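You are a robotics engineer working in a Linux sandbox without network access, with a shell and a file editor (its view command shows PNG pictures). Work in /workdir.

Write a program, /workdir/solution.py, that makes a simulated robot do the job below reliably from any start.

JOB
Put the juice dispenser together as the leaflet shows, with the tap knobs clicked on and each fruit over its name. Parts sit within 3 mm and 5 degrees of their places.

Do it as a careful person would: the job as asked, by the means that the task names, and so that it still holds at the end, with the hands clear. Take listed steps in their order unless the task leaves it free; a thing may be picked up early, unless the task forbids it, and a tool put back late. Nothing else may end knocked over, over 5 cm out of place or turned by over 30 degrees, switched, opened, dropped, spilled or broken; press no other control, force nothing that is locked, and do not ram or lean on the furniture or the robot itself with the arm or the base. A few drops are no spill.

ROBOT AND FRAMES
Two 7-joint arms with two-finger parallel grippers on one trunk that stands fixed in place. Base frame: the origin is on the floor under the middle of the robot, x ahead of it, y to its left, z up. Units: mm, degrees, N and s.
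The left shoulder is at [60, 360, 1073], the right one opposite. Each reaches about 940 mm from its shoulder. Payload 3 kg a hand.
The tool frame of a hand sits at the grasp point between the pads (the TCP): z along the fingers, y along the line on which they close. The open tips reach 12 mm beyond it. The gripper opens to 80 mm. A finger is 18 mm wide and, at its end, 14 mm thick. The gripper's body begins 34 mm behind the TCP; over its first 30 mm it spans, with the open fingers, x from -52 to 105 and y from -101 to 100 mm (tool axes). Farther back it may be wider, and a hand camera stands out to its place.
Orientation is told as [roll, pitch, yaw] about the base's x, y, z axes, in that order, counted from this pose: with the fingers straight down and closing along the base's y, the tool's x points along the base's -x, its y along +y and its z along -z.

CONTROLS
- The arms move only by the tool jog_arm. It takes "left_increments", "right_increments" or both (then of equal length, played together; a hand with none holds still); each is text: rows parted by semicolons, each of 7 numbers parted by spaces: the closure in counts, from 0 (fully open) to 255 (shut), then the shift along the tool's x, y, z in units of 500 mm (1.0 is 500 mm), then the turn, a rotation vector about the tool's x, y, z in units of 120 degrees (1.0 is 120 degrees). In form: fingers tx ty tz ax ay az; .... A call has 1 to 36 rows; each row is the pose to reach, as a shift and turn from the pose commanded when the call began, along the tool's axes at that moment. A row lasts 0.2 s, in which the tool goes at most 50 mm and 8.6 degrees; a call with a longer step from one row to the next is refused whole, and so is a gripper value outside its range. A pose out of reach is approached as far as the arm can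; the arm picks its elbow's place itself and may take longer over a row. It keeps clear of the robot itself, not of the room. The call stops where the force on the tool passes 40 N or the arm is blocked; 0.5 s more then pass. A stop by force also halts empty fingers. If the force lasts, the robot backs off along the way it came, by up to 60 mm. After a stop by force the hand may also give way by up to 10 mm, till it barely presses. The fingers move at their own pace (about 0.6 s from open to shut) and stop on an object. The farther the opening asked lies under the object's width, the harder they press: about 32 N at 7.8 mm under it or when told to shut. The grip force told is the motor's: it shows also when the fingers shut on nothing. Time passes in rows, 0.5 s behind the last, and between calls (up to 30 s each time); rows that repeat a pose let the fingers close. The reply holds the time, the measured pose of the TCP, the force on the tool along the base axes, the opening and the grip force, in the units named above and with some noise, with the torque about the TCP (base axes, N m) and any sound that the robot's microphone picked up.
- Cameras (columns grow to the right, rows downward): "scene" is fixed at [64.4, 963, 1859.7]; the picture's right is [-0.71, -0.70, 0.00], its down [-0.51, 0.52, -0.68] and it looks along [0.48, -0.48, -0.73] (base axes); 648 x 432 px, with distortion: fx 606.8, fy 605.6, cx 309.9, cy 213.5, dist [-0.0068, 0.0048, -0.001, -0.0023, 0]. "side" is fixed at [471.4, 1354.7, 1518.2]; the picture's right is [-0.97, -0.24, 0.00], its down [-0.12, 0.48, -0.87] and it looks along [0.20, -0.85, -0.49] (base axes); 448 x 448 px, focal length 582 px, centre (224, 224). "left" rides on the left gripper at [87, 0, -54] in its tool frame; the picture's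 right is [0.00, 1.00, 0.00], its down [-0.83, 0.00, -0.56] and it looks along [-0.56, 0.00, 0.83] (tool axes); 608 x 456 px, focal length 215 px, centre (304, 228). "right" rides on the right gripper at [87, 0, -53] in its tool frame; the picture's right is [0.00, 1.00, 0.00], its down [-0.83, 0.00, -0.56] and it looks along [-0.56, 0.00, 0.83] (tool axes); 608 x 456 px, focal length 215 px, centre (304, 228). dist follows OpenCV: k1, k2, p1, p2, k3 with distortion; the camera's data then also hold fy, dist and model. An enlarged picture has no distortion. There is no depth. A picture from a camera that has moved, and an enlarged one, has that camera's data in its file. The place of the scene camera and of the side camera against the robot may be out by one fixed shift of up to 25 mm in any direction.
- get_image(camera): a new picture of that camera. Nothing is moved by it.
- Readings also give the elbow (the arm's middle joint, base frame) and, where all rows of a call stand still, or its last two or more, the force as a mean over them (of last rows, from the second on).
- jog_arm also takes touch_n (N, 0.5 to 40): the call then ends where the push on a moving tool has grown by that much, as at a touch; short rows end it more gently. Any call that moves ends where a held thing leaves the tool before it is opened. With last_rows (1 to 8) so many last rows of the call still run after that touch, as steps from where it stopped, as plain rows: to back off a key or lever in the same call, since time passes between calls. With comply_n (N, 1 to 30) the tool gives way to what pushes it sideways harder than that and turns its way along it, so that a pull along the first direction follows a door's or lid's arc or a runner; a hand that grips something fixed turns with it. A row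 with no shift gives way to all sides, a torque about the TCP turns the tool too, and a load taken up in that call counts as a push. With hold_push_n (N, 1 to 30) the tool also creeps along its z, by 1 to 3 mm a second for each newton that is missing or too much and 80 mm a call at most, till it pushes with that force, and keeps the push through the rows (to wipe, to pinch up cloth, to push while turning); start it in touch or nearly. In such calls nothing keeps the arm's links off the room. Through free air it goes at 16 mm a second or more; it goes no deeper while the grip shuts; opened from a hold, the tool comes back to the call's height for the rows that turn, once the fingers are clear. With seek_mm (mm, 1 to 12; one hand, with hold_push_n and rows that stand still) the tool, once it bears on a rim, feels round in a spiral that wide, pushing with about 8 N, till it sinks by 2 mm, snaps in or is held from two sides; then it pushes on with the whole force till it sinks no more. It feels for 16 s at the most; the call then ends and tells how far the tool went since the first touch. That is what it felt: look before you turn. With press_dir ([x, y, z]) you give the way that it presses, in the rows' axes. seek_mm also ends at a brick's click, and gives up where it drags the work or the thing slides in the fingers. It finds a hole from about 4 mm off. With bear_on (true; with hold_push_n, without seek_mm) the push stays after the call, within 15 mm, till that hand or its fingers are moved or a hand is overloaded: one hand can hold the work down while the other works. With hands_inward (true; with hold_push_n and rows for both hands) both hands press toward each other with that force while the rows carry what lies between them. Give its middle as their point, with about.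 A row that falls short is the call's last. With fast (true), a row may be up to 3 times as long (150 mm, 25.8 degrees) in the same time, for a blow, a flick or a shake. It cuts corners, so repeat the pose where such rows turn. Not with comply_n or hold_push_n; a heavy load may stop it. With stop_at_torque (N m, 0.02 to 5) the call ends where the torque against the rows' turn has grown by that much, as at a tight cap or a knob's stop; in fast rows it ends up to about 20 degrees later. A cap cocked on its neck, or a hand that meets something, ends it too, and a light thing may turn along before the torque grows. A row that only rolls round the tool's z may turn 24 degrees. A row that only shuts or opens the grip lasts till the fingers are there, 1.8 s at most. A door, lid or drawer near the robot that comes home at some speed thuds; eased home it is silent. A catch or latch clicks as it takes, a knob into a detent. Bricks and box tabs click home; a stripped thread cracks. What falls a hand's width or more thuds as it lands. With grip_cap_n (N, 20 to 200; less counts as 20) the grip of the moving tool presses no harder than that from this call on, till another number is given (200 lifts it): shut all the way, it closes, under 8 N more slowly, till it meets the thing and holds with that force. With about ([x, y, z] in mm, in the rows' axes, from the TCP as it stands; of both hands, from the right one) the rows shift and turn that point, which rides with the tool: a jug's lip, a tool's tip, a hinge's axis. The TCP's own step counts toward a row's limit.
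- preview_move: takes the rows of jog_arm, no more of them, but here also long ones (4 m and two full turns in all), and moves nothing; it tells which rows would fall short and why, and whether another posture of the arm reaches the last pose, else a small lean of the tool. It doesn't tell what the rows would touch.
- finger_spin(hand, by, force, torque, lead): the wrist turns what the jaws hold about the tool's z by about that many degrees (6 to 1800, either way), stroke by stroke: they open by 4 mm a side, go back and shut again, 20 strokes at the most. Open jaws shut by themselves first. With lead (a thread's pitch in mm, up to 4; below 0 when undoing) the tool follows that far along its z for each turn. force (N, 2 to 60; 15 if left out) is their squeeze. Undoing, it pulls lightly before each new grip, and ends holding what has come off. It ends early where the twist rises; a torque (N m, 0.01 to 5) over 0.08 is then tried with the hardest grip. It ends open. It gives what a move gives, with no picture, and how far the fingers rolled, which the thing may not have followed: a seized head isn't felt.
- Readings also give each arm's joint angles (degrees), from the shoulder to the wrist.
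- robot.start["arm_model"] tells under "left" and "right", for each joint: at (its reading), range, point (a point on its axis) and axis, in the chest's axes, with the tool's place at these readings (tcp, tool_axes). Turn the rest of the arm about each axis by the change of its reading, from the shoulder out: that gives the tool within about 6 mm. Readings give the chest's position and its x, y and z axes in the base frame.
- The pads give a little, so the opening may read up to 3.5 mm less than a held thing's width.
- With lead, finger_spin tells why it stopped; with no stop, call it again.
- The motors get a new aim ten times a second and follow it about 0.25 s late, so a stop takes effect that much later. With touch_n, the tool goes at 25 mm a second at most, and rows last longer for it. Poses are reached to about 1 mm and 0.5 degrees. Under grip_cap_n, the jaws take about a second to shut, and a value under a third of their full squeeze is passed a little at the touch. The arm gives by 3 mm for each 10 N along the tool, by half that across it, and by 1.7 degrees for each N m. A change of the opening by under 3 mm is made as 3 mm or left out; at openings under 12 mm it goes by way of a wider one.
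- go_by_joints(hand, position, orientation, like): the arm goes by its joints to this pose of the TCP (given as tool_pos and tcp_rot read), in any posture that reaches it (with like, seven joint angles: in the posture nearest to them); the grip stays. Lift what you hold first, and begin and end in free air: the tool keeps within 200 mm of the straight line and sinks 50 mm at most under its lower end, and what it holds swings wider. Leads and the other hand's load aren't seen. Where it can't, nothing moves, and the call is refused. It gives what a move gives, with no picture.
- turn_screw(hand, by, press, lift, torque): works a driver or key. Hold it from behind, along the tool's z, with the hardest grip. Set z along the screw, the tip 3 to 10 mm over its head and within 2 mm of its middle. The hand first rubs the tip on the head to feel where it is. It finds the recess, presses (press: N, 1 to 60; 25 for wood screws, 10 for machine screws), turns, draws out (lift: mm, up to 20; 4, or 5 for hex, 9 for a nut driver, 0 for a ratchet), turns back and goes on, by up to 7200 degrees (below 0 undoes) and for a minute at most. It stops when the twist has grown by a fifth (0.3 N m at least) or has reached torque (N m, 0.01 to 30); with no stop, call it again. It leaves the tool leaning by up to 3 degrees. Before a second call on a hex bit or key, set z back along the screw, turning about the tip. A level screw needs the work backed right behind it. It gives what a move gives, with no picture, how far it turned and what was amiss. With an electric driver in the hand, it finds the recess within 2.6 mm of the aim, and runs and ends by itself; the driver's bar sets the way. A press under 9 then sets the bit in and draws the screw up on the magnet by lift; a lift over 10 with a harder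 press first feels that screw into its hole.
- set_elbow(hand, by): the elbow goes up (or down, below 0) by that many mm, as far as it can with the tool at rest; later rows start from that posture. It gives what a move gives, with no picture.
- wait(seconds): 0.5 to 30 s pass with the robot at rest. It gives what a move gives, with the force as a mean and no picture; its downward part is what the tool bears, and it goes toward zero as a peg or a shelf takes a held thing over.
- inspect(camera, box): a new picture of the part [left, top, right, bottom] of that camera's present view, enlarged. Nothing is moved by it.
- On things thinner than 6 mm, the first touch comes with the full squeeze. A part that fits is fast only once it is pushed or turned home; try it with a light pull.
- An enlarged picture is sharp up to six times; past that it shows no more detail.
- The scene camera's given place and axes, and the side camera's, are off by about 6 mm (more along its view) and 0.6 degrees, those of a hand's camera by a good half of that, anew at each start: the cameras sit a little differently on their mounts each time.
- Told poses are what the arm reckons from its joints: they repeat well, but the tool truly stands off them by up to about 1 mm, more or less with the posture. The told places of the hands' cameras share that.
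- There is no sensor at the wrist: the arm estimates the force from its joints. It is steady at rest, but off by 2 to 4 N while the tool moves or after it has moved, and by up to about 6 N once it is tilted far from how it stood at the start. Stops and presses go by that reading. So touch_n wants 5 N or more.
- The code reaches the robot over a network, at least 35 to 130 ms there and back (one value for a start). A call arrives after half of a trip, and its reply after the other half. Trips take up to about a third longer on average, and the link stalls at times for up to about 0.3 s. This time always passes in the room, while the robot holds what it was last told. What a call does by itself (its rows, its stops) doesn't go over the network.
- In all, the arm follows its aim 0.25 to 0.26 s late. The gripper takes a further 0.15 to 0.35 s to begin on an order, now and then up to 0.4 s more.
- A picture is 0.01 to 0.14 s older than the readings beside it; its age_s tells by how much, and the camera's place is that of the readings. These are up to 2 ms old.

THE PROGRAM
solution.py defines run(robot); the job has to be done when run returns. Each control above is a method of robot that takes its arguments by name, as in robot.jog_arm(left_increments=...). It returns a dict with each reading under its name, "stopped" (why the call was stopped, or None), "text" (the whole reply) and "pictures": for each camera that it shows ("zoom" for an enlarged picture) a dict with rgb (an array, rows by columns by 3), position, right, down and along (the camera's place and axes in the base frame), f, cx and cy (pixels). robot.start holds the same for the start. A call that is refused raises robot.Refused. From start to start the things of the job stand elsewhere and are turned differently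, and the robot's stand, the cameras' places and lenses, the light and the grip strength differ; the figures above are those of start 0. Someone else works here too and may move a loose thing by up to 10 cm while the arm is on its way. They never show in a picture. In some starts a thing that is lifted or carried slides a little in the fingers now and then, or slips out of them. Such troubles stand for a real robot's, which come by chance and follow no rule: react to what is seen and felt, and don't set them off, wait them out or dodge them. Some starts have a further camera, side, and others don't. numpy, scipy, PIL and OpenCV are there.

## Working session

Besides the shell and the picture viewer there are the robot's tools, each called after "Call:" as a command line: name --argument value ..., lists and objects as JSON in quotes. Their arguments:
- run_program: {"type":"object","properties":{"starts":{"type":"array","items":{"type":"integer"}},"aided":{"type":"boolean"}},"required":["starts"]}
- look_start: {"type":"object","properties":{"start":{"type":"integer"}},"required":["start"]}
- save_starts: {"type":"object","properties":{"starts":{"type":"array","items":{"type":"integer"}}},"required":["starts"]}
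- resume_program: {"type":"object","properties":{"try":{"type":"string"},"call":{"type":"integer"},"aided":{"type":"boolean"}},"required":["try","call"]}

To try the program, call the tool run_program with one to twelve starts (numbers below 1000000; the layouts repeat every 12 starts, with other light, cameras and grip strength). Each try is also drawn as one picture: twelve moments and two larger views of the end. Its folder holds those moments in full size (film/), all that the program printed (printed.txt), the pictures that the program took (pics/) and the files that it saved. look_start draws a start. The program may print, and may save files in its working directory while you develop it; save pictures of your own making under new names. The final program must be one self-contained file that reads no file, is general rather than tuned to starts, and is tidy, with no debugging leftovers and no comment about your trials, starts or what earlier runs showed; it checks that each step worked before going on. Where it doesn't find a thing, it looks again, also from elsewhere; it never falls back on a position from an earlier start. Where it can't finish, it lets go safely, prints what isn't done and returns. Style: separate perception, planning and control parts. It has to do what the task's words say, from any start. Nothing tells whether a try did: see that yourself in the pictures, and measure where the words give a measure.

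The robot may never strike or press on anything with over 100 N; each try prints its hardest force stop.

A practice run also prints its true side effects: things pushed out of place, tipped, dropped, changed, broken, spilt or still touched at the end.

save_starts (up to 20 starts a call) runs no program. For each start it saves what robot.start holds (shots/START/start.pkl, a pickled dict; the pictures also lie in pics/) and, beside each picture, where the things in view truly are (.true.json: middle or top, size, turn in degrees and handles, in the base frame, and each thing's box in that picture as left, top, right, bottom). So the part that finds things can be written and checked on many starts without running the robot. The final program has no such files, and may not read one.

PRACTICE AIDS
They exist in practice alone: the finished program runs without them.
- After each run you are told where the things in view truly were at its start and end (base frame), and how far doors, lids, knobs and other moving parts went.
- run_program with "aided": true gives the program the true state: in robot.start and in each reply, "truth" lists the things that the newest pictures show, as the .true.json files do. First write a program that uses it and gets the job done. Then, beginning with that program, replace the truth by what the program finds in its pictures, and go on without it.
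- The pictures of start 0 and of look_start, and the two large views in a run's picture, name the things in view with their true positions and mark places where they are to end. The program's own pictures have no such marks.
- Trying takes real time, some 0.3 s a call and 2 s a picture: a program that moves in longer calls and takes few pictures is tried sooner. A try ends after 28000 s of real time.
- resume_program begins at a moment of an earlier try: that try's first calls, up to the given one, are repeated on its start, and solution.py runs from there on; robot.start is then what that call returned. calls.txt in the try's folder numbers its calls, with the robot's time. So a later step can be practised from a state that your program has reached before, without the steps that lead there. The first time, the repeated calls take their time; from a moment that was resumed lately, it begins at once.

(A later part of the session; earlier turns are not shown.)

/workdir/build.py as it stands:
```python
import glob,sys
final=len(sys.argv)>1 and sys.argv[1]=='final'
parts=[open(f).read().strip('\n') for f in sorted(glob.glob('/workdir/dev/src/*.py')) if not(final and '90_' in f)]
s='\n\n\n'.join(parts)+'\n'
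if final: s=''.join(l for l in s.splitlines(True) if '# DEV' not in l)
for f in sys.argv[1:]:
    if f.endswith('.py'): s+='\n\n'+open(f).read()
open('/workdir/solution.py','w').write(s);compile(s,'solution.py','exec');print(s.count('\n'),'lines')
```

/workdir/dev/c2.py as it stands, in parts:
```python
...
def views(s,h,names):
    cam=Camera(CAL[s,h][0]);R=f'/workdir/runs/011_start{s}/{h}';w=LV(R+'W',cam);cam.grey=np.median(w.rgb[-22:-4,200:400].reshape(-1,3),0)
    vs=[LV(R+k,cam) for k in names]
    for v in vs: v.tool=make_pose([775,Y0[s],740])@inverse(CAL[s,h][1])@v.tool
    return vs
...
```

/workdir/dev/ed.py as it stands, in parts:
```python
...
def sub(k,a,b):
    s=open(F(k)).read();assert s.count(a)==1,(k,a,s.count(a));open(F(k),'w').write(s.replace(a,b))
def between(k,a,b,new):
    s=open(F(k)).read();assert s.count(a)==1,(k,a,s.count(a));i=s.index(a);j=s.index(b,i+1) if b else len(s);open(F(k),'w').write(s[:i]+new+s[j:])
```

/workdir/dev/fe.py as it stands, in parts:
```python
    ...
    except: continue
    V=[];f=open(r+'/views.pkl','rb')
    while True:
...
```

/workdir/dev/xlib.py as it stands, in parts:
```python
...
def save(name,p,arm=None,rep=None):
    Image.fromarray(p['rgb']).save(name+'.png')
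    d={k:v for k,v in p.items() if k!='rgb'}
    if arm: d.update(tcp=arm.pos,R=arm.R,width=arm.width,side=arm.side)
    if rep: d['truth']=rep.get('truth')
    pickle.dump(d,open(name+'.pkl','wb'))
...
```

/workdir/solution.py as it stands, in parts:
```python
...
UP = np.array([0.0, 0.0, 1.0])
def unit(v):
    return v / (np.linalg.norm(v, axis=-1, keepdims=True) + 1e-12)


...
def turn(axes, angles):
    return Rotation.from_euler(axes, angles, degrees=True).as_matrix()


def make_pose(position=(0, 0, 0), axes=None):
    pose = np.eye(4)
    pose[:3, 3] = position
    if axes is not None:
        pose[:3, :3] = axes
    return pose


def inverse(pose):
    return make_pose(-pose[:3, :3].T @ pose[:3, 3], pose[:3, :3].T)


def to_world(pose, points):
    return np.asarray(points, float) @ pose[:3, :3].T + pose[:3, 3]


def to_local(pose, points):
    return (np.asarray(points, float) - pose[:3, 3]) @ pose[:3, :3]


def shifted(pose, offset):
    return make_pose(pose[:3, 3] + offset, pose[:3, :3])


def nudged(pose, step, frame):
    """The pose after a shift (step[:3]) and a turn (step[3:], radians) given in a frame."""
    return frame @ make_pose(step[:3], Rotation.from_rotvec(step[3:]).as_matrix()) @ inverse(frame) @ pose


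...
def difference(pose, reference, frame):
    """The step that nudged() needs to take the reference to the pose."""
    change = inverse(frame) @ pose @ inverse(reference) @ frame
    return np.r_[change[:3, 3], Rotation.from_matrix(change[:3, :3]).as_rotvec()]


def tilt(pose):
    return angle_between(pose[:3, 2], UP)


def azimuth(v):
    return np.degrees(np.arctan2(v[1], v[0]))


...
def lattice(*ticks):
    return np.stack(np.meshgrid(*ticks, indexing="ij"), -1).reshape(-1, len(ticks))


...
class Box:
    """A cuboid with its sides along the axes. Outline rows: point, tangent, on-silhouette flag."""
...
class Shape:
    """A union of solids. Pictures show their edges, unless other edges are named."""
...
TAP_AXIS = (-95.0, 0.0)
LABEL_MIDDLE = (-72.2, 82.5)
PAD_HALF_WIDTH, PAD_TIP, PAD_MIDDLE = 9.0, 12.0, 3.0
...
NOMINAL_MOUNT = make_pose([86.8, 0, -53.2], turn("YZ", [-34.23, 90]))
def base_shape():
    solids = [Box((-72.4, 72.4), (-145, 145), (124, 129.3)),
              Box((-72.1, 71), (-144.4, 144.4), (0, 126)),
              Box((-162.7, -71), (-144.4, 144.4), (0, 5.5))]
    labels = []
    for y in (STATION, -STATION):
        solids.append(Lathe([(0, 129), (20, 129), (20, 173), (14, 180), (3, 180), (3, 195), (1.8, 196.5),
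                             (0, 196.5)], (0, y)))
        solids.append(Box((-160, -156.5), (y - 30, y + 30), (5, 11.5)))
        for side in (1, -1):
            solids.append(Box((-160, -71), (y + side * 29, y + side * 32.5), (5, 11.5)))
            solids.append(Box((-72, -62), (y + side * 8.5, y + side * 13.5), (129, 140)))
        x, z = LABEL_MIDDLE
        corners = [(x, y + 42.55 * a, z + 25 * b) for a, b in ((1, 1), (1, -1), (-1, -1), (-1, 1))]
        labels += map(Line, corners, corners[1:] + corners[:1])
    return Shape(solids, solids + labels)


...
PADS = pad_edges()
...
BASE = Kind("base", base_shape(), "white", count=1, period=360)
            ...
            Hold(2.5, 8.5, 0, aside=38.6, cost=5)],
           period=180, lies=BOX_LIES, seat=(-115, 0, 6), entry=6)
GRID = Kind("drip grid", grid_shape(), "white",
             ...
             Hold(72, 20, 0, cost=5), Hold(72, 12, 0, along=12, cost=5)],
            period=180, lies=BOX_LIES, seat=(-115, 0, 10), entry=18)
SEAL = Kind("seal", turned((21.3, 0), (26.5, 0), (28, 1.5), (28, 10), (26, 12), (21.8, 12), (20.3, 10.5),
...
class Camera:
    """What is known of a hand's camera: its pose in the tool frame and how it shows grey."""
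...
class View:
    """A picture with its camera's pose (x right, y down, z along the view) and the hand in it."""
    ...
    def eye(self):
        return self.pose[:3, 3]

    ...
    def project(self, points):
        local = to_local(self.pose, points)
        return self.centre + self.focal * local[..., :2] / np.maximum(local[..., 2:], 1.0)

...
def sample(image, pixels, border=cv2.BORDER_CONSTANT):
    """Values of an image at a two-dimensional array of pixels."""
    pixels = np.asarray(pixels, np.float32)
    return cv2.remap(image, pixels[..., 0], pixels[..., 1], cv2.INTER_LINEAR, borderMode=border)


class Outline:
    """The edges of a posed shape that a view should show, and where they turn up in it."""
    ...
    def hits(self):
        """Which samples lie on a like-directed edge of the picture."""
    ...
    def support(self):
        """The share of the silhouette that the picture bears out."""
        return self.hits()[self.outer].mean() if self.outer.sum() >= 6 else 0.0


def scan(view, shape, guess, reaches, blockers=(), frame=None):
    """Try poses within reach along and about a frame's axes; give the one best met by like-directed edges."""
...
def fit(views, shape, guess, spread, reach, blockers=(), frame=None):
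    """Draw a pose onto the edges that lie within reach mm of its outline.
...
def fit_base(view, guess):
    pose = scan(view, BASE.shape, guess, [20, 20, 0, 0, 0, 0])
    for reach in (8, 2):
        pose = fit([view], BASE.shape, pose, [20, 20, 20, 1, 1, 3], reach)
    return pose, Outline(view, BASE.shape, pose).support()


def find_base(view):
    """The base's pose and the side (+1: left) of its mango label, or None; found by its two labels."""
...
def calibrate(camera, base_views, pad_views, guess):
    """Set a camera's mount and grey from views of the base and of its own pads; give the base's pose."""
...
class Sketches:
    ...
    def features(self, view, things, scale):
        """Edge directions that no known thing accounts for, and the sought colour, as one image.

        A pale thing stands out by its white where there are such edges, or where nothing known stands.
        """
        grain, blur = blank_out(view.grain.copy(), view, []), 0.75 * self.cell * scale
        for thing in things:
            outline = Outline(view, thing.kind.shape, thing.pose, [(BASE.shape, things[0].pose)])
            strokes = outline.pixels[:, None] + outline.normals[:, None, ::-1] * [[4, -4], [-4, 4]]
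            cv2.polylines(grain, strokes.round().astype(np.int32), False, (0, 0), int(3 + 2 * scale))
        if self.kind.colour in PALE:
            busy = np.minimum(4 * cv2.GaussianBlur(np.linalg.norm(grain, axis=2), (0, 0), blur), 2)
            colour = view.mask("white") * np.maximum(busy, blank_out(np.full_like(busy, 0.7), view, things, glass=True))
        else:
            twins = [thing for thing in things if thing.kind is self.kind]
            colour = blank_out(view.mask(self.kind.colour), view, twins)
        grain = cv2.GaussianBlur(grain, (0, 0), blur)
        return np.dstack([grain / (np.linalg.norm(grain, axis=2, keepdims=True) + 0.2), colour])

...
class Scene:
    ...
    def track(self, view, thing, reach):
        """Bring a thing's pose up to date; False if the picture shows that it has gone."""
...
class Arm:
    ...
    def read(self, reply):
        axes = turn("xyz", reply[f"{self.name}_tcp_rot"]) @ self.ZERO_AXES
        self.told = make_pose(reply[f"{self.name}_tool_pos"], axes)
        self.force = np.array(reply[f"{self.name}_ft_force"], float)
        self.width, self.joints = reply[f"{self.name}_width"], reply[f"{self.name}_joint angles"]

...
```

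View /tmp/m.png

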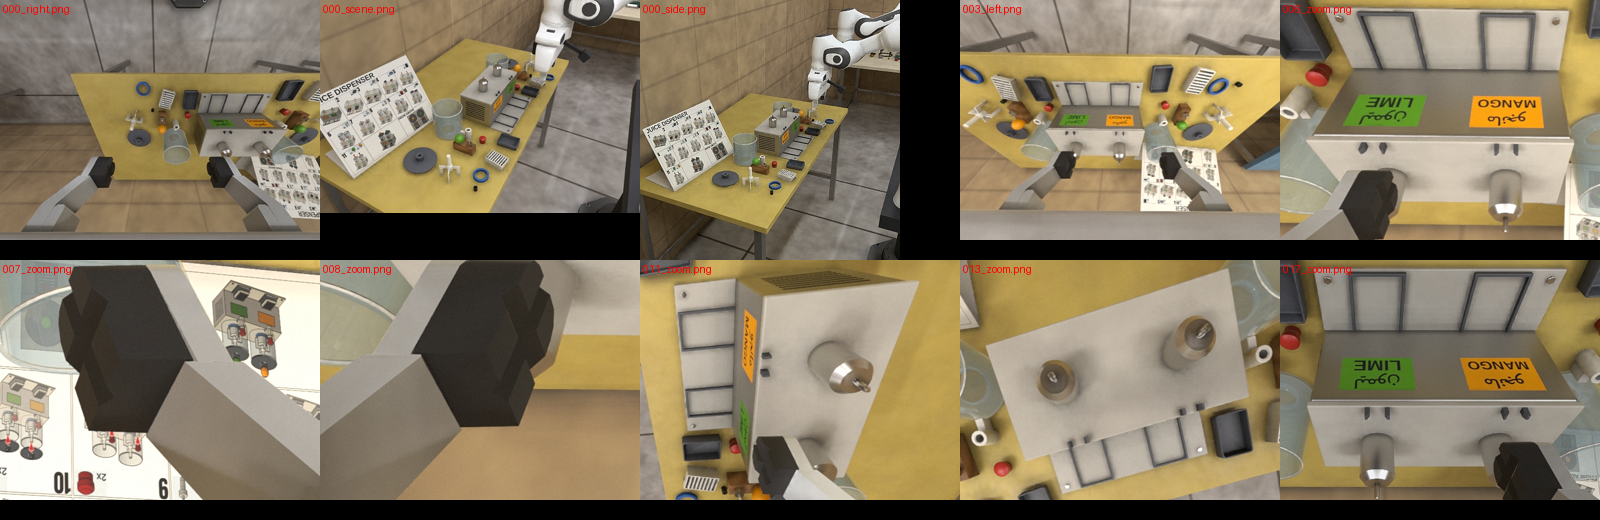

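View /tmp/ends.png

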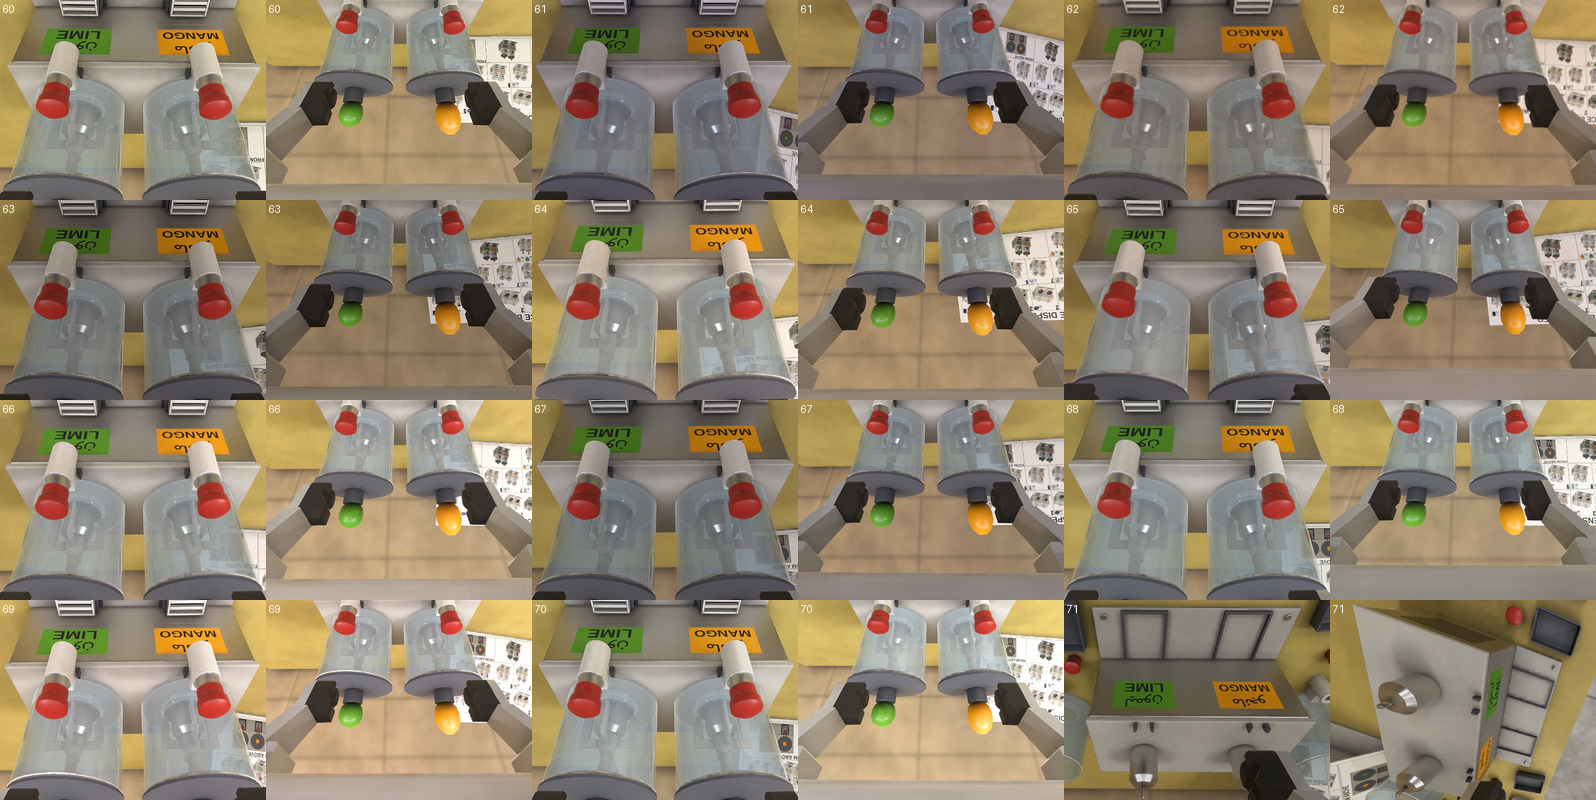

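```bash
cd /workdir && cat runs/033_start71/pics/018_zoom.json | tr -d ' \n' | cut -c1-500; echo; cat > dev/cb.py <<'E'
# offline calibration from a try's saved pictures
import sys,glob,json,importlib.util,numpy as np
from PIL import Image
spec=importlib.util.spec_from_file_location('S','/workdir/solution.py');S=importlib.util.module_from_spec(spec);sys.modules['S']=S;spec.loader.exec_module(S)
np.set_printoptions(precision=2,suppress=True,linewidth=200)
def view(p,cam,opening=80):
    j=json.load(open(p[:-3]+'json'));j['rgb']=np.array(Image.open(p).convert('RGB'))
    v=S.View(j,cam,np.zeros(3),opening);v.tool[:3,3]=np.array(j['position'])-v.tool[:3,:3]@cam.told;return v
def load(run):
    """guess, {side:(camera,[ (base_views,pad_views) ])}"""
    P=sorted(glob.glob(f'/workdir/runs/{run}/pics/*.png'));P=[p for p in P if '/000_' not in p]
    cams={s:S.Camera() for s in(1,-1)}
    for c in cams.values(): c.told=S.NOMINAL_MOUNT[:3,3].copy()
    guess,_=S.find_base(view(P[0],cams[1]))
    def group(k,c): V=[view(p,c) for p in P[k:k+5]];return [V[0],V[3],V[4]],V[1:3]
    return guess,cams,group,P
if __name__=='__main__':
    guess,cams,group,P=load(sys.argv[1]);print(guess[:3,3],S.azimuth(guess[:3,0]))
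    for k,s in((1,1),(6,-1),(11,-1),(16,-1)):
        B,Pd=group(k,cams[s])
        for v in B:
            p,su=S.fit_base(v,guess);print('  ',p[:3,3],round(S.tilt(p),2),round(su,2))
        r=S.calibrate(cams[s],B,Pd,guess)
        d=S.difference(cams[s].mount,S.NOMINAL_MOUNT,S.make_pose(S.NOMINAL_MOUNT[:3,3]))
        print(k,None if r is None else r[:3,3],d[:3],np.degrees(d[3:]),[round(S.Outline(v,S.PADS,v.tool).support(),2) for v in Pd])
E
python3 dev/cb.py 033_start71
```

```text
{"position":[451.9,30.6,1044.6],"right":[0.0015,1.0,0.0013],"down":[0.7156,-0.002,0.6985],"along":[0.6985,-0.0002,-0.7156],"f":1287.4,"cx":-335.0,"cy":-354.0,"age_s":0.036}

[777.49  97.63 736.02] -0.4101093299495211
   [776.34  97.58 736.63] 0.48 0.75
   [773.22  98.88 737.01] 0.28 0.86
   [777.47 100.93 736.86] 0.23 0.88
1 [775.54 100.18 739.69] [ 0.84  1.75 -3.01] [ 0.2  -0.05 -0.43] [np.float64(1.0), np.float64(1.0)]
   [773.8  102.4  746.71] 1.35 0.67
   [775.47 100.12 740.05] 0.77 0.47
   [776.08 100.83 746.74] 0.77 0.74
6 None [ 0.  0. -0.] [0. 0. 0.] [np.float64(0.02), np.float64(0.01)]
   [774.89  99.96 741.6 ] 0.8 0.68
   [775.6  100.99 747.66] 0.19 0.85
   [774.55 100.87 745.48] 1.18 0.66
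11 None [-4.24 -0.54  1.53] [0.18 0.44 0.03] [np.float64(0.29), np.float64(0.37)]
   [774.32 102.48 744.99] 0.64 0.84
   [776.71  99.79 742.51] 0.88 0.66
   [776.51 100.22 745.06] 0.47 0.84
16 [775.32 101.11 739.78] [-4.19 -1.15  5.55] [-0.11  0.36 -0.12] [np.float64(1.0), np.float64(0.99)]
```

```bash
cd /workdir && cat dev/ed.py && python3 - <<'E'
exec(open('dev/ed.py').read())
between('40','def fit_base(view, guess):','def find_base(view):','''def fit_base(view, guess):
    """The pose near a rough guess at which the base shows best, and how well the picture bears it out."""
    fits = []
    for lift in (0, 5, -5, 11, -11):
        pose = scan(view, BASE.shape, shifted(guess, lift * UP), [20, 20, 0, 0, 0, 0])
        for reach in (6, 3, 1.5):
            pose = fit([view], BASE.shape, pose, [20, 20, 20, 1, 1, 3], reach)
        fits.append((pose, Outline(view, BASE.shape, pose)))
    pose, outline = max(fits, key=lambda found: found[1].hits().sum())
    return pose, outline.support()


''')
between('40','def calibrate(camera, base_views','@lru_cache(maxsize=None)\ndef probes','''def align_on_pads(camera, views):
    """Shift a camera's mount until the hand's pads show where they are; False if they never do."""
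    tool, best, best_support = views[0].tool, None, 0.6
    for offset in sorted(lattice(*[np.arange(-12, 13, 4)] * 3), key=np.linalg.norm):
        pads = tool @ make_pose(offset)
        for reach in (3, 1):
            pads = fit(views, PADS, pads, [3, 3, 3, 0, 0, 0], reach, frame=tool)
        support = min(Outline(view, PADS, pads).support() for view in views)
        if support > best_support:
            best, best_support = pads, support
        if support > 0.93:
            break
    if best is not None:
        camera.mount = shifted(camera.mount, -to_local(tool, best[:3, 3]))
    return best is not None


def align_on_base(camera, views, guess):
    """Turn a camera's mount about the pads until its views agree on the base; give the base's pose."""
    sightings = [(view.tool, inverse(view.pose) @ fit_base(view, guess)[0]) for view in views]
    frame, start = guess @ make_pose(BASE.shape.middle), camera.mount
    noise = np.r_[[0.4] * 3, [np.radians(0.1)] * 3]

    def unpack(x):
        return nudged(start, np.r_[0, 0, 0, x[:3]], np.eye(4)), nudged(guess, np.r_[x[3:6], 0, 0, x[6]], frame)

    def errors(x):
        mount, base = unpack(x)
        return np.ravel([difference(tool @ mount @ seen, base, frame) / noise for tool, seen in sightings])

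    camera.mount, base = unpack(least_squares(errors, np.zeros(7), x_scale="jac", loss="soft_l1", f_scale=2).x)
    return base


def calibrate(camera, base_views, pad_views, base):
    """Set a camera's mount and grey from views of its own pads and of the base; give the base's pose, or None."""
    camera.mount = NOMINAL_MOUNT
    for _ in range(2):
        if not align_on_pads(camera, pad_views):
            return None
        base = align_on_base(camera, base_views, base)
    if min(Outline(view, BASE.shape, fit([view], BASE.shape, base, [1, 1, 1, 0.2, 0.2, 0.2], 2)).support()
           for view in base_views) < 0.55:
        return None
    sole = to_world(base, lattice(np.linspace(-150, -100, 6), np.linspace(-25, 25, 6), [6]))
    camera.grey = np.median(sample(base_views[0].rgb, [base_views[0].project(sole)])[0], axis=0)
    return base


''')
E
grep -n "^def \|^@lru" dev/src/40_finding.py | head -12
cat > dev/cb2.py <<'E'
# cb2.py FILE SIGMA RUNS : calibration over saved tries, with an added mount error
import sys,glob,json,time,importlib.util,numpy as np,multiprocessing as mp
from PIL import Image
spec=importlib.util.spec_from_file_location('S',sys.argv[1]);S=importlib.util.module_from_spec(spec);sys.modules['S']=S;spec.loader.exec_module(S)
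S.cv2.setNumThreads(1)
np.set_printoptions(precision=2,suppress=True,linewidth=200)
SIG=float(sys.argv[2]);NOM=S.NOMINAL_MOUNT.copy()
def view(p,cam):
    j=json.load(open(p[:-3]+'json'));j['rgb']=np.array(Image.open(p).convert('RGB'));S.NOMINAL_MOUNT=NOM
    v=S.View(j,cam,np.zeros(3),80);v.tool[:3,3]=np.array(j['position'])-v.tool[:3,:3]@NOM[:3,3];return v
def one(r):
    n=int(r.split('start')[-1]);y0={1:0,2:0,4:0,10:0,7:200}.get(n%12,100);rng=np.random.default_rng(n)
    P=[p for p in sorted(glob.glob(r+'/pics/*.png')) if '/000_' not in p];out=[];guess=None
    for k in(1,6):
        m=S.nudged(NOM,SIG*rng.normal(size=6)*[1,1,1,*[np.radians(.1)]*3],S.make_pose(NOM[:3,3]))
        c=S.Camera(m.copy());V=[view(p,c) for p in P[k:k+5]];t=time.process_time()
        if guess is None:
            f=S.find_base(view(P[0],c))
            if not f: print(r,'NO BASE');return None
            guess=f[0]
        S.NOMINAL_MOUNT=m;B=[V[0],V[3],V[4]];b=S.calibrate(c,B,V[1:3],guess)
        if b is None: print(r,k,'FAILED',(m-NOM)[:3,3]);return None
        d=S.difference(c.mount,NOM,S.make_pose(NOM[:3,3]))
        out.append(np.r_[b[:3,3]-[775,y0,740],S.azimuth(b[:3,0]),d[:3],np.degrees(d[3:]),min(S.Outline(v,S.BASE.shape,S.fit([v],S.BASE.shape,b,[1,1,1,.2,.2,.2],2)).support() for v in B),min(S.Outline(v,S.PADS,v.tool).support() for v in V[1:3]),time.process_time()-t])
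    return n,np.array(out)
if __name__=='__main__':
    R=sorted(sum((glob.glob(f'/workdir/runs/{n}_*') for n in sys.argv[3:]),[]))
    res=[x for x in mp.Pool(2).map(one,R) if x];A=np.array([x[1] for x in res])
    np.save(f'/tmp/cb_{SIG}.npy',{n:a for n,a in res})
    print(len(res),'of',len(R));print('mean',A.mean(0));print('sd  ',A.std(0));print('min',A.min((0,1)));print('max',A.max((0,1)))
    print('avg sd',A.mean(1).std(0)[:4],'diff sd',(A[:,0]-A[:,1]).std(0)[:4])
E
export OMP_NUM_THREADS=1; python3 build.py final; python3 dev/cb2.py dev/solution_031.py 0 028 031 033; python3 dev/cb2.py solution.py 0 028 031 033
```

```text
import glob
def F(k): return glob.glob(f'/workdir/dev/src/{k}*.py')[0]
def sub(k,a,b):
    s=open(F(k)).read();assert s.count(a)==1,(k,a,s.count(a));open(F(k),'w').write(s.replace(a,b))
def between(k,a,b,new):
    s=open(F(k)).read();assert s.count(a)==1,(k,a,s.count(a));i=s.index(a);j=s.index(b,i+1) if b else len(s);open(F(k),'w').write(s[:i]+new+s[j:])
6:def blobs(mask, count):
14:def fit_base(view, guess):
26:def find_base(view):
41:def align_on_pads(camera, views):
58:def align_on_base(camera, views, guess):
75:def calibrate(camera, base_views, pad_views, base):
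90:@lru_cache(maxsize=None)
91:def probes(kind):
103:def likeness(view, kind, pose, blockers):
114:def settle(view, kind, guess, blockers, reach):
125:def centred(grip, hold):
131:def find_in_hand(view, load, width):
2298 lines
/workdir/runs/033_start71 6 FAILED [0. 0. 0.]
35 of 36
mean [[-0.38 -0.28 -0.6  -0.07  0.19  0.59 -0.22 -0.04  0.06  0.07  0.76  1.    1.26]
 [-0.23 -0.31 -0.1   0.08 -0.63 -0.72 -0.58  0.04  0.09 -0.2   0.77  0.99  1.04]]
sd   [[1.04 1.11 0.91 0.12 2.8  1.83 3.33 0.17 0.21 0.21 0.03 0.   0.04]
 [0.94 1.08 0.61 0.14 2.33 1.8  2.98 0.19 0.24 0.22 0.04 0.01 0.03]]
min [-2.27 -2.43 -4.9  -0.28 -6.6  -4.4  -7.84 -0.44 -0.59 -0.68  0.69  0.96  0.99]
max [3.34 2.88 1.32 0.41 6.28 4.4  8.3  0.38 0.52 0.72 0.84 1.   1.34]
avg sd [0.56 0.8  0.64 0.11] diff sd [1.63 1.51 0.89 0.16]
36 of 36
mean [[-0.4  -0.3  -0.54 -0.08  0.26  0.6  -0.24 -0.03  0.02  0.06  0.76  1.   10.03]
 [-0.36 -0.29  0.05  0.06 -0.64 -0.69 -0.29  0.04  0.01 -0.18  0.78  1.    8.86]]
sd   [[1.01 1.1  0.92 0.12 2.76 1.82 3.32 0.18 0.21 0.22 0.03 0.   1.14]
 [0.91 1.1  0.57 0.11 2.36 1.77 3.14 0.19 0.23 0.2  0.03 0.01 0.82]]
min [-2.29 -2.42 -4.99 -0.29 -6.57 -4.34 -7.77 -0.45 -0.63 -0.64  0.71  0.97  7.52]
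max [ 2.99  2.76  1.41  0.34  6.23  4.34  8.36  0.38  0.47  0.74  0.84  1.   16.08]
avg sd [0.51 0.79 0.6  0.1 ] diff sd [1.63 1.53 0.95 0.12]
```

```bash
cd /workdir && python3 - <<'E'
s=open('dev/cb2.py').read()
s=s.replace("import sys,","import pickle,os,sys,").replace("v.tool[:3,3]=np.array(j['position'])-v.tool[:3,:3]@NOM[:3,3];return v","v.tool[:3,3]=TOOL[p][:3,3] if p in TOOL else np.array(j['position'])-v.tool[:3,:3]@NOM[:3,3];return v\nTOOL={}")
s=s.replace("    for k in(1,6):","    if os.path.exists(r+'/views.pkl'):\n        f=open(r+'/views.pkl','rb')\n        for p in P[:11]: TOOL[p]=pickle.load(f)['tool']\n    for k in(1,6):")
open('dev/cb2.py','w').write(s)
import pickle,glob,json,numpy as np
for r in sorted(glob.glob('runs/028_*'))[:4]:
    P=[p for p in sorted(glob.glob(r+'/pics/*.json')) if '/000_' not in p];f=open(r+'/views.pkl','rb');o=[]
    for p in P[:11]:
        T=pickle.load(f)['tool'];o.append((np.array(json.load(open(p))['position'])-T[:3,3])@T[:3,:3])
    print(np.round(o,1)[[1,4,5,6,9,10]].tolist())
E
export OMP_NUM_THREADS=1; python3 dev/cb2.py dev/solution_031.py 0 027 028 030 032; python3 dev/cb2.py solution.py 0 027 028 030 032
```

```text
[[87.1, 0.7, -53.3], [87.2, -0.9, -53.1], [85.9, -0.7, -53.7], [87.2, -0.9, -53.5], [86.7, 0.3, -53.4], [85.7, -0.2, -53.9]]
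[[87.1, -1.2, -53.2], [85.4, -0.3, -53.2], [86.5, 1.0, -53.5], [85.4, 0.1, -52.9], [86.8, -1.0, -53.3], [87.4, 0.1, -52.9]]
[[87.2, -1.0, -53.8], [85.2, 0.2, -53.3], [86.5, 1.1, -53.2], [85.4, 0.1, -53.5], [86.9, -1.1, -53.5], [87.6, 0.3, -53.0]]
[[87.5, -0.7, -53.5], [85.9, -0.6, -53.4], [86.2, 0.6, -53.2], [85.5, -0.8, -53.4], [87.2, -1.2, -53.2], [87.3, 1.2, -53.1]]
30 of 30
mean [[-0.36 -0.21 -0.36 -0.06 -0.35 -0.04  0.75 -0.03  0.01  0.09  0.76  1.    1.23]
 [-0.23  0.02 -0.11  0.11 -0.4   0.03 -0.48  0.07 -0.   -0.17  0.78  1.    1.01]]
sd   [[0.35 0.78 0.42 0.14 2.42 1.98 3.33 0.18 0.17 0.27 0.02 0.01 0.03]
 [0.43 0.81 0.41 0.15 3.03 1.87 3.65 0.14 0.2  0.24 0.03 0.01 0.04]]
min [-1.   -1.57 -1.14 -0.23 -7.18 -4.15 -7.83 -0.36 -0.41 -0.59  0.72  0.97  0.96]
max [0.77 1.67 1.08 0.57 4.74 4.39 9.66 0.4  0.34 0.86 0.84 1.   1.28]
avg sd [0.27 0.72 0.25 0.13] diff sd [0.56 0.66 0.67 0.1 ]
30 of 30
mean [[-0.39 -0.23 -0.3  -0.06 -0.29 -0.07  0.82 -0.03 -0.04  0.08  0.76  1.   10.61]
 [-0.25 -0.03 -0.03  0.07 -0.33  0.1  -0.4   0.07 -0.06 -0.14  0.78  1.    9.03]]
sd   [[0.35 0.78 0.43 0.14 2.42 1.99 3.33 0.18 0.17 0.26 0.03 0.   1.66]
 [0.44 0.76 0.39 0.13 3.03 1.88 3.66 0.14 0.19 0.23 0.03 0.01 0.32]]
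min [-1.02 -1.63 -1.07 -0.25 -7.12 -4.18 -7.72 -0.37 -0.46 -0.56  0.72  0.96  8.42]
max [ 0.78  1.6   1.15  0.29  4.8   4.35  9.96  0.4   0.29  0.82  0.84  1.   16.94]
avg sd [0.27 0.7  0.25 0.12] diff sd [0.59 0.67 0.66 0.1 ]
```

```bash
cd /workdir && export OMP_NUM_THREADS=1; python3 dev/cb2.py solution.py 3.5 031 033
```

```text
/workdir/runs/033_start63 6 FAILED [4.92 0.71 4.24]
/workdir/runs/033_start70 6 FAILED [ 1.62 -0.07  2.53]
/workdir/runs/031_start48 1 FAILED [-1.08  4.72  0.67]
/workdir/runs/031_start49 6 FAILED [-2.06 -5.73 -0.25]
/workdir/runs/033_start61 6 FAILED [ 2.94 -3.32 -1.98]
19 of 24
mean [[-0.16  0.06 -0.83 -0.04  0.31  0.8  -0.67  0.03  0.05  0.02  0.75  1.   12.85]
 [-0.66 -0.18  0.03  0.07 -0.69 -0.72 -0.26  0.06 -0.   -0.18  0.77  1.   10.34]]
sd   [[1.13 1.09 1.09 0.12 2.95 1.84 3.1  0.17 0.22 0.21 0.02 0.   2.8 ]
 [0.96 1.22 0.69 0.12 2.16 1.85 2.79 0.23 0.27 0.2  0.03 0.   2.16]]
min [-2.29 -2.42 -4.99 -0.28 -5.14 -4.33 -7.42 -0.45 -0.63 -0.64  0.71  0.99  8.7 ]
max [ 2.99  2.75  1.41  0.29  6.22  3.53  5.86  0.38  0.47  0.54  0.82  1.   16.72]
avg sd [0.52 0.95 0.72 0.1 ] diff sd [1.82 1.35 1.12 0.12]
```

```bash
cd /workdir && export OMP_NUM_THREADS=1 && python3 - <<'E'
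import sys;sys.argv=['x','solution.py','3.5']
exec(open('dev/cb2.py').read().split("if __name__")[0])
ap=S.align_on_pads
def w(c,v):
    r=ap(c,v);print('   pads',r,np.degrees(S.difference(c.mount,NOM,S.make_pose(NOM[:3,3]))[3:]),[round(S.Outline(x,S.PADS,x.tool).support(),2) for x in v]);return r
S.align_on_pads=w
for r in('033_start70','033_start61','031_start48'): one('/workdir/runs/'+r)
E
```

```text
   pads True [-0.16  0.49 -0.51] [np.float64(1.0), np.float64(0.99)]
   pads True [-0.   -0.01  0.2 ] [np.float64(1.0), np.float64(1.0)]
   pads False [-0.29  0.1   0.53] [np.float64(0.35), np.float64(0.04)]
/workdir/runs/033_start70 6 FAILED [ 1.62 -0.07  2.53]
   pads True [-0.4  -0.62  0.23] [np.float64(1.0), np.float64(0.81)]
   pads True [-0.11  0.17  0.01] [np.float64(1.0), np.float64(1.0)]
   pads False [ 0.97 -0.36 -0.18] [np.float64(0.01), np.float64(0.0)]
/workdir/runs/033_start61 6 FAILED [ 2.94 -3.32 -1.98]
   pads False [ 0.49  0.06 -0.36] [np.float64(0.01), np.float64(0.0)]
/workdir/runs/031_start48 1 FAILED [-1.08  4.72  0.67]
```

```bash
cd /workdir && export OMP_NUM_THREADS=1 && python3 - <<'E'
exec(open('dev/ed.py').read())
sub('40','pads = fit(views, PADS, pads, [3, 3, 3, 0, 0, 0], reach, frame=tool)','pads = fit(views, PADS, pads, [3, 3, 3, slack, 0, slack], reach, frame=tool)')
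sub('40','''def align_on_pads(camera, views):
    """Shift a camera's mount until the hand's pads show where they are; False if they never do."""''','''def align_on_pads(camera, views, slack):
    """Shift a camera's mount, which may be turned by slack, until the pads show where they are; False if never."""''')
sub('40','''    for _ in range(2):
        if not align_on_pads(camera, pad_views):''','''    for slack in (1.0, 0.05):
        if not align_on_pads(camera, pad_views, slack):''')
sub('70','''            for thing in things:
                pose = thing.pose
                if not self.scene.track(view, thing, 5) or np.linalg.norm(thing.pose[:3, 3] - pose[:3, 3]) > 5:
''','''            for thing in things:
                place = thing.middle
                shows = self.scene.track(view, thing, 5)
                if not shows or np.linalg.norm(np.cross(thing.middle - place, unit(place - view.eye))) > 5:
''')
E
python3 build.py final; python3 dev/cb2.py solution.py 3.5 031 033
```

```text
2299 lines
24 of 24
mean [[-0.18 -0.2  -0.69 -0.06  0.37  0.7  -0.28 -0.01  0.04  0.05  0.75  1.   11.06]
 [-0.47 -0.15  0.04  0.08 -0.26 -0.73 -0.53  0.06  0.01 -0.19  0.77  0.99  9.65]]
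sd   [[1.09 1.12 1.01 0.13 2.96 1.75 3.15 0.17 0.21 0.2  0.03 0.   0.7 ]
 [0.93 1.21 0.67 0.13 2.28 1.83 2.74 0.21 0.25 0.19 0.03 0.02 0.65]]
min [-2.29 -2.41 -4.99 -0.3  -5.15 -4.38 -7.43 -0.45 -0.63 -0.65  0.71  0.91  8.39]
max [ 2.99  2.74  1.4   0.34  6.24  3.52  5.86  0.38  0.47  0.55  0.83  1.   12.4 ]
avg sd [0.52 0.89 0.68 0.11] diff sd [1.73 1.52 1.06 0.14]
```

```bash
cd /workdir && export OMP_NUM_THREADS=1 && python3 dev/cb2.py solution.py 0 027 028 030 032
```

```text
30 of 30
mean [[-0.39 -0.25 -0.3  -0.07 -0.29 -0.04  0.82 -0.03 -0.03  0.09  0.76  1.    9.98]
 [-0.25 -0.02 -0.03  0.08 -0.33  0.06 -0.4   0.06 -0.06 -0.14  0.78  1.    8.82]]
sd   [[0.35 0.79 0.43 0.14 2.42 1.99 3.33 0.18 0.17 0.27 0.03 0.   0.59]
 [0.45 0.77 0.39 0.13 3.03 1.88 3.66 0.14 0.19 0.23 0.03 0.01 0.59]]
min [-1.03 -1.65 -1.07 -0.26 -7.12 -4.13 -7.73 -0.37 -0.45 -0.57  0.72  0.97  7.89]
max [ 0.78  1.63  1.15  0.3   4.79  4.38  9.94  0.39  0.29  0.83  0.84  1.   11.07]
avg sd [0.27 0.7  0.25 0.13] diff sd [0.6  0.67 0.66 0.11]
```

```bash
cd /workdir && export OMP_NUM_THREADS=1 && python3 - <<'E'
import sys;sys.argv=['x','solution.py','0']
exec(open('dev/cb2.py').read().split("if __name__")[0])
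D=np.load('/tmp/cb_3.5.npy',allow_pickle=True).item()
for n,a in D.items():
    if np.abs(a[:,2]).max()>1.8: print(n,a)
D=np.load('/tmp/cb_0.0.npy',allow_pickle=True).item()
sol=S.BASE.shape.solids
posts=S.Shape(sol,[s for s in sol if isinstance(s,S.Lathe)]);labels=S.Shape(sol,S.BASE.shape.edges[len(sol):]);rails=S.Shape(sol,[s for s in sol[3:] if isinstance(s,S.Box)])
rows=[]
for r in sorted(glob.glob('runs/028_*')+glob.glob('runs/032_*')+glob.glob('runs/030_*')):
    n=int(r.split('start')[-1]);y0={1:0,2:0,4:0,10:0,7:200}.get(n%12,100)
    P=[p for p in sorted(glob.glob(r+'/pics/*.png')) if '/000_' not in p];f=open(r+'/views.pkl','rb')
    for p in P[:11]: TOOL[p]=pickle.load(f)['tool']
    o=[]
    for a,k in zip(D[n],(1,6)):
        c=S.Camera(S.nudged(NOM,np.r_[a[4:7],np.radians(a[7:10])],S.make_pose(NOM[:3,3])));B=[view(P[k+i],c) for i in(0,3,4)]
        b=S.make_pose(a[:3]+[775,y0,740],S.turn('z',a[3]))
        o.append(np.r_[a[1],a[3],np.ravel([(S.fit(B,sh,b,[3,3,0,0,0,0],2)-b)[:2,3] for sh in(posts,labels,rails)])])
    rows.append(np.mean(o,0))
A=np.array(rows);print('y yaw | posts xy labels xy rails xy');print(A.mean(0),A.std(0),np.corrcoef(A.T)[0],sep='\n');print(np.polyfit(np.radians(A[:,1]),A[:,0],1))
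E
```

```text
68 [[ 2.99 -0.37 -4.99  0.15  6.22  2.5  -6.1   0.09  0.37  0.03  0.77  0.99 10.36]
 [-0.86  0.37 -0.85  0.01  0.67  0.29  0.81  0.19  0.31 -0.1   0.78  1.    8.6 ]]
y yaw | posts xy labels xy rails xy
[-0.11  0.01  0.45 -0.03  0.29  0.    0.04  0.  ]
[0.74 0.13 0.06 0.07 0.07 0.06 0.11 0.08]
[ 1.    0.93 -0.41 -0.74  0.1   0.37  0.11  0.72]
[305.25  -0.18]
```

```bash
cd /workdir && export OMP_NUM_THREADS=1 && python3 - <<'E'
import sys;sys.argv=['x','solution.py','0']
exec(open('dev/cb2.py').read().split("if __name__")[0])
import cv2
a=np.load('/tmp/cb_3.5.npy',allow_pickle=True).item()[68][0]
P=[p for p in sorted(glob.glob('runs/033_start68/pics/*.png')) if '/000_' not in p]
c=S.Camera(S.nudged(NOM,np.r_[a[4:7],np.radians(a[7:10])],S.make_pose(NOM[:3,3])));V=[view(p,c) for p in P[1:6]]
b=S.make_pose(a[:3]+[775,100,740],S.turn('z',a[3]))
for i in(0,3,4): p,s=S.fit_base(V[i],b);print(p[:3,3],round(S.tilt(p),2),round(s,2))
ims=[]
for v in V[1:3]:
    im=v.rgb.astype(np.uint8).copy()
    for q in S.Outline(v,S.PADS,v.tool).pixels: cv2.circle(im,tuple(q.round().astype(int).tolist()),1,(255,0,0),-1)
    ims.append(im)
Image.fromarray(np.hstack(ims)).resize((900,338)).save('/tmp/m.png')
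E
```

```text
[779.79  99.79 735.33] 0.19 0.77
[777.64  99.41 734.59] 0.32 0.91
[778.71  99.51 735.71] 0.55 0.88
```

View /tmp/m.png

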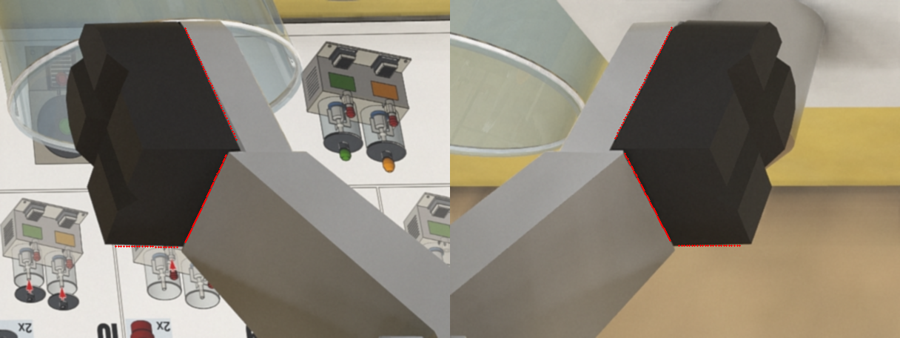

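```bash
cd /workdir && export OMP_NUM_THREADS=1 && python3 - <<'E'
exec(open('dev/ed.py').read())
sub('20','LABEL_MIDDLE = (-72.2, 82.5)','LABEL_MIDDLE = (-72.55, 82.5)')
sub('20','''[Box((-72.4, 72.4), (-145, 145), (124, 129.3)),
              Box((-72.1, 71), (-144.4, 144.4), (0, 126)),
              Box((-162.7, -71), (-144.4, 144.4), (0, 5.5))]''','''[Box((-72.9, 71.9), (-145, 145), (124, 129.3)),
              Box((-72.5, 70.5), (-144.4, 144.4), (0, 126)),
              Box((-163.2, -71.5), (-144.4, 144.4), (0, 5.5))]''')
sub('20','Box((-160, -156.5), (y - 30','Box((-160.4, -156.9), (y - 30')
sub('20','Box((-160, -71), (y + side * 29','Box((-160.4, -71.5), (y + side * 29')
sub('20','Box((-72, -62), (y + side * 8.5','Box((-72.4, -62.4), (y + side * 8.5')
sub('20','seat=(-115, 0, 6)','seat=(-115.4, 0, 6)')
sub('20','seat=(-115, 0, 10)','seat=(-115.4, 0, 10)')
E
python3 build.py final; python3 dev/cb2.py solution.py 0 028 032 | head -5; python3 build.py
```

```text
2299 lines
14 of 14
mean [[-0.   -0.26 -0.36 -0.05  0.23  0.16 -0.46 -0.07 -0.1   0.05  0.78  1.    8.23]
 [ 0.19 -0.03  0.04  0.05 -1.03 -0.72 -0.22  0.03 -0.04 -0.17  0.79  0.99  7.25]]
sd   [[0.27 0.95 0.5  0.17 2.35 1.89 3.9  0.17 0.16 0.26 0.03 0.01 0.2 ]
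 [0.37 0.68 0.36 0.12 2.27 1.74 3.74 0.13 0.16 0.22 0.03 0.01 0.26]]
2399 lines
```

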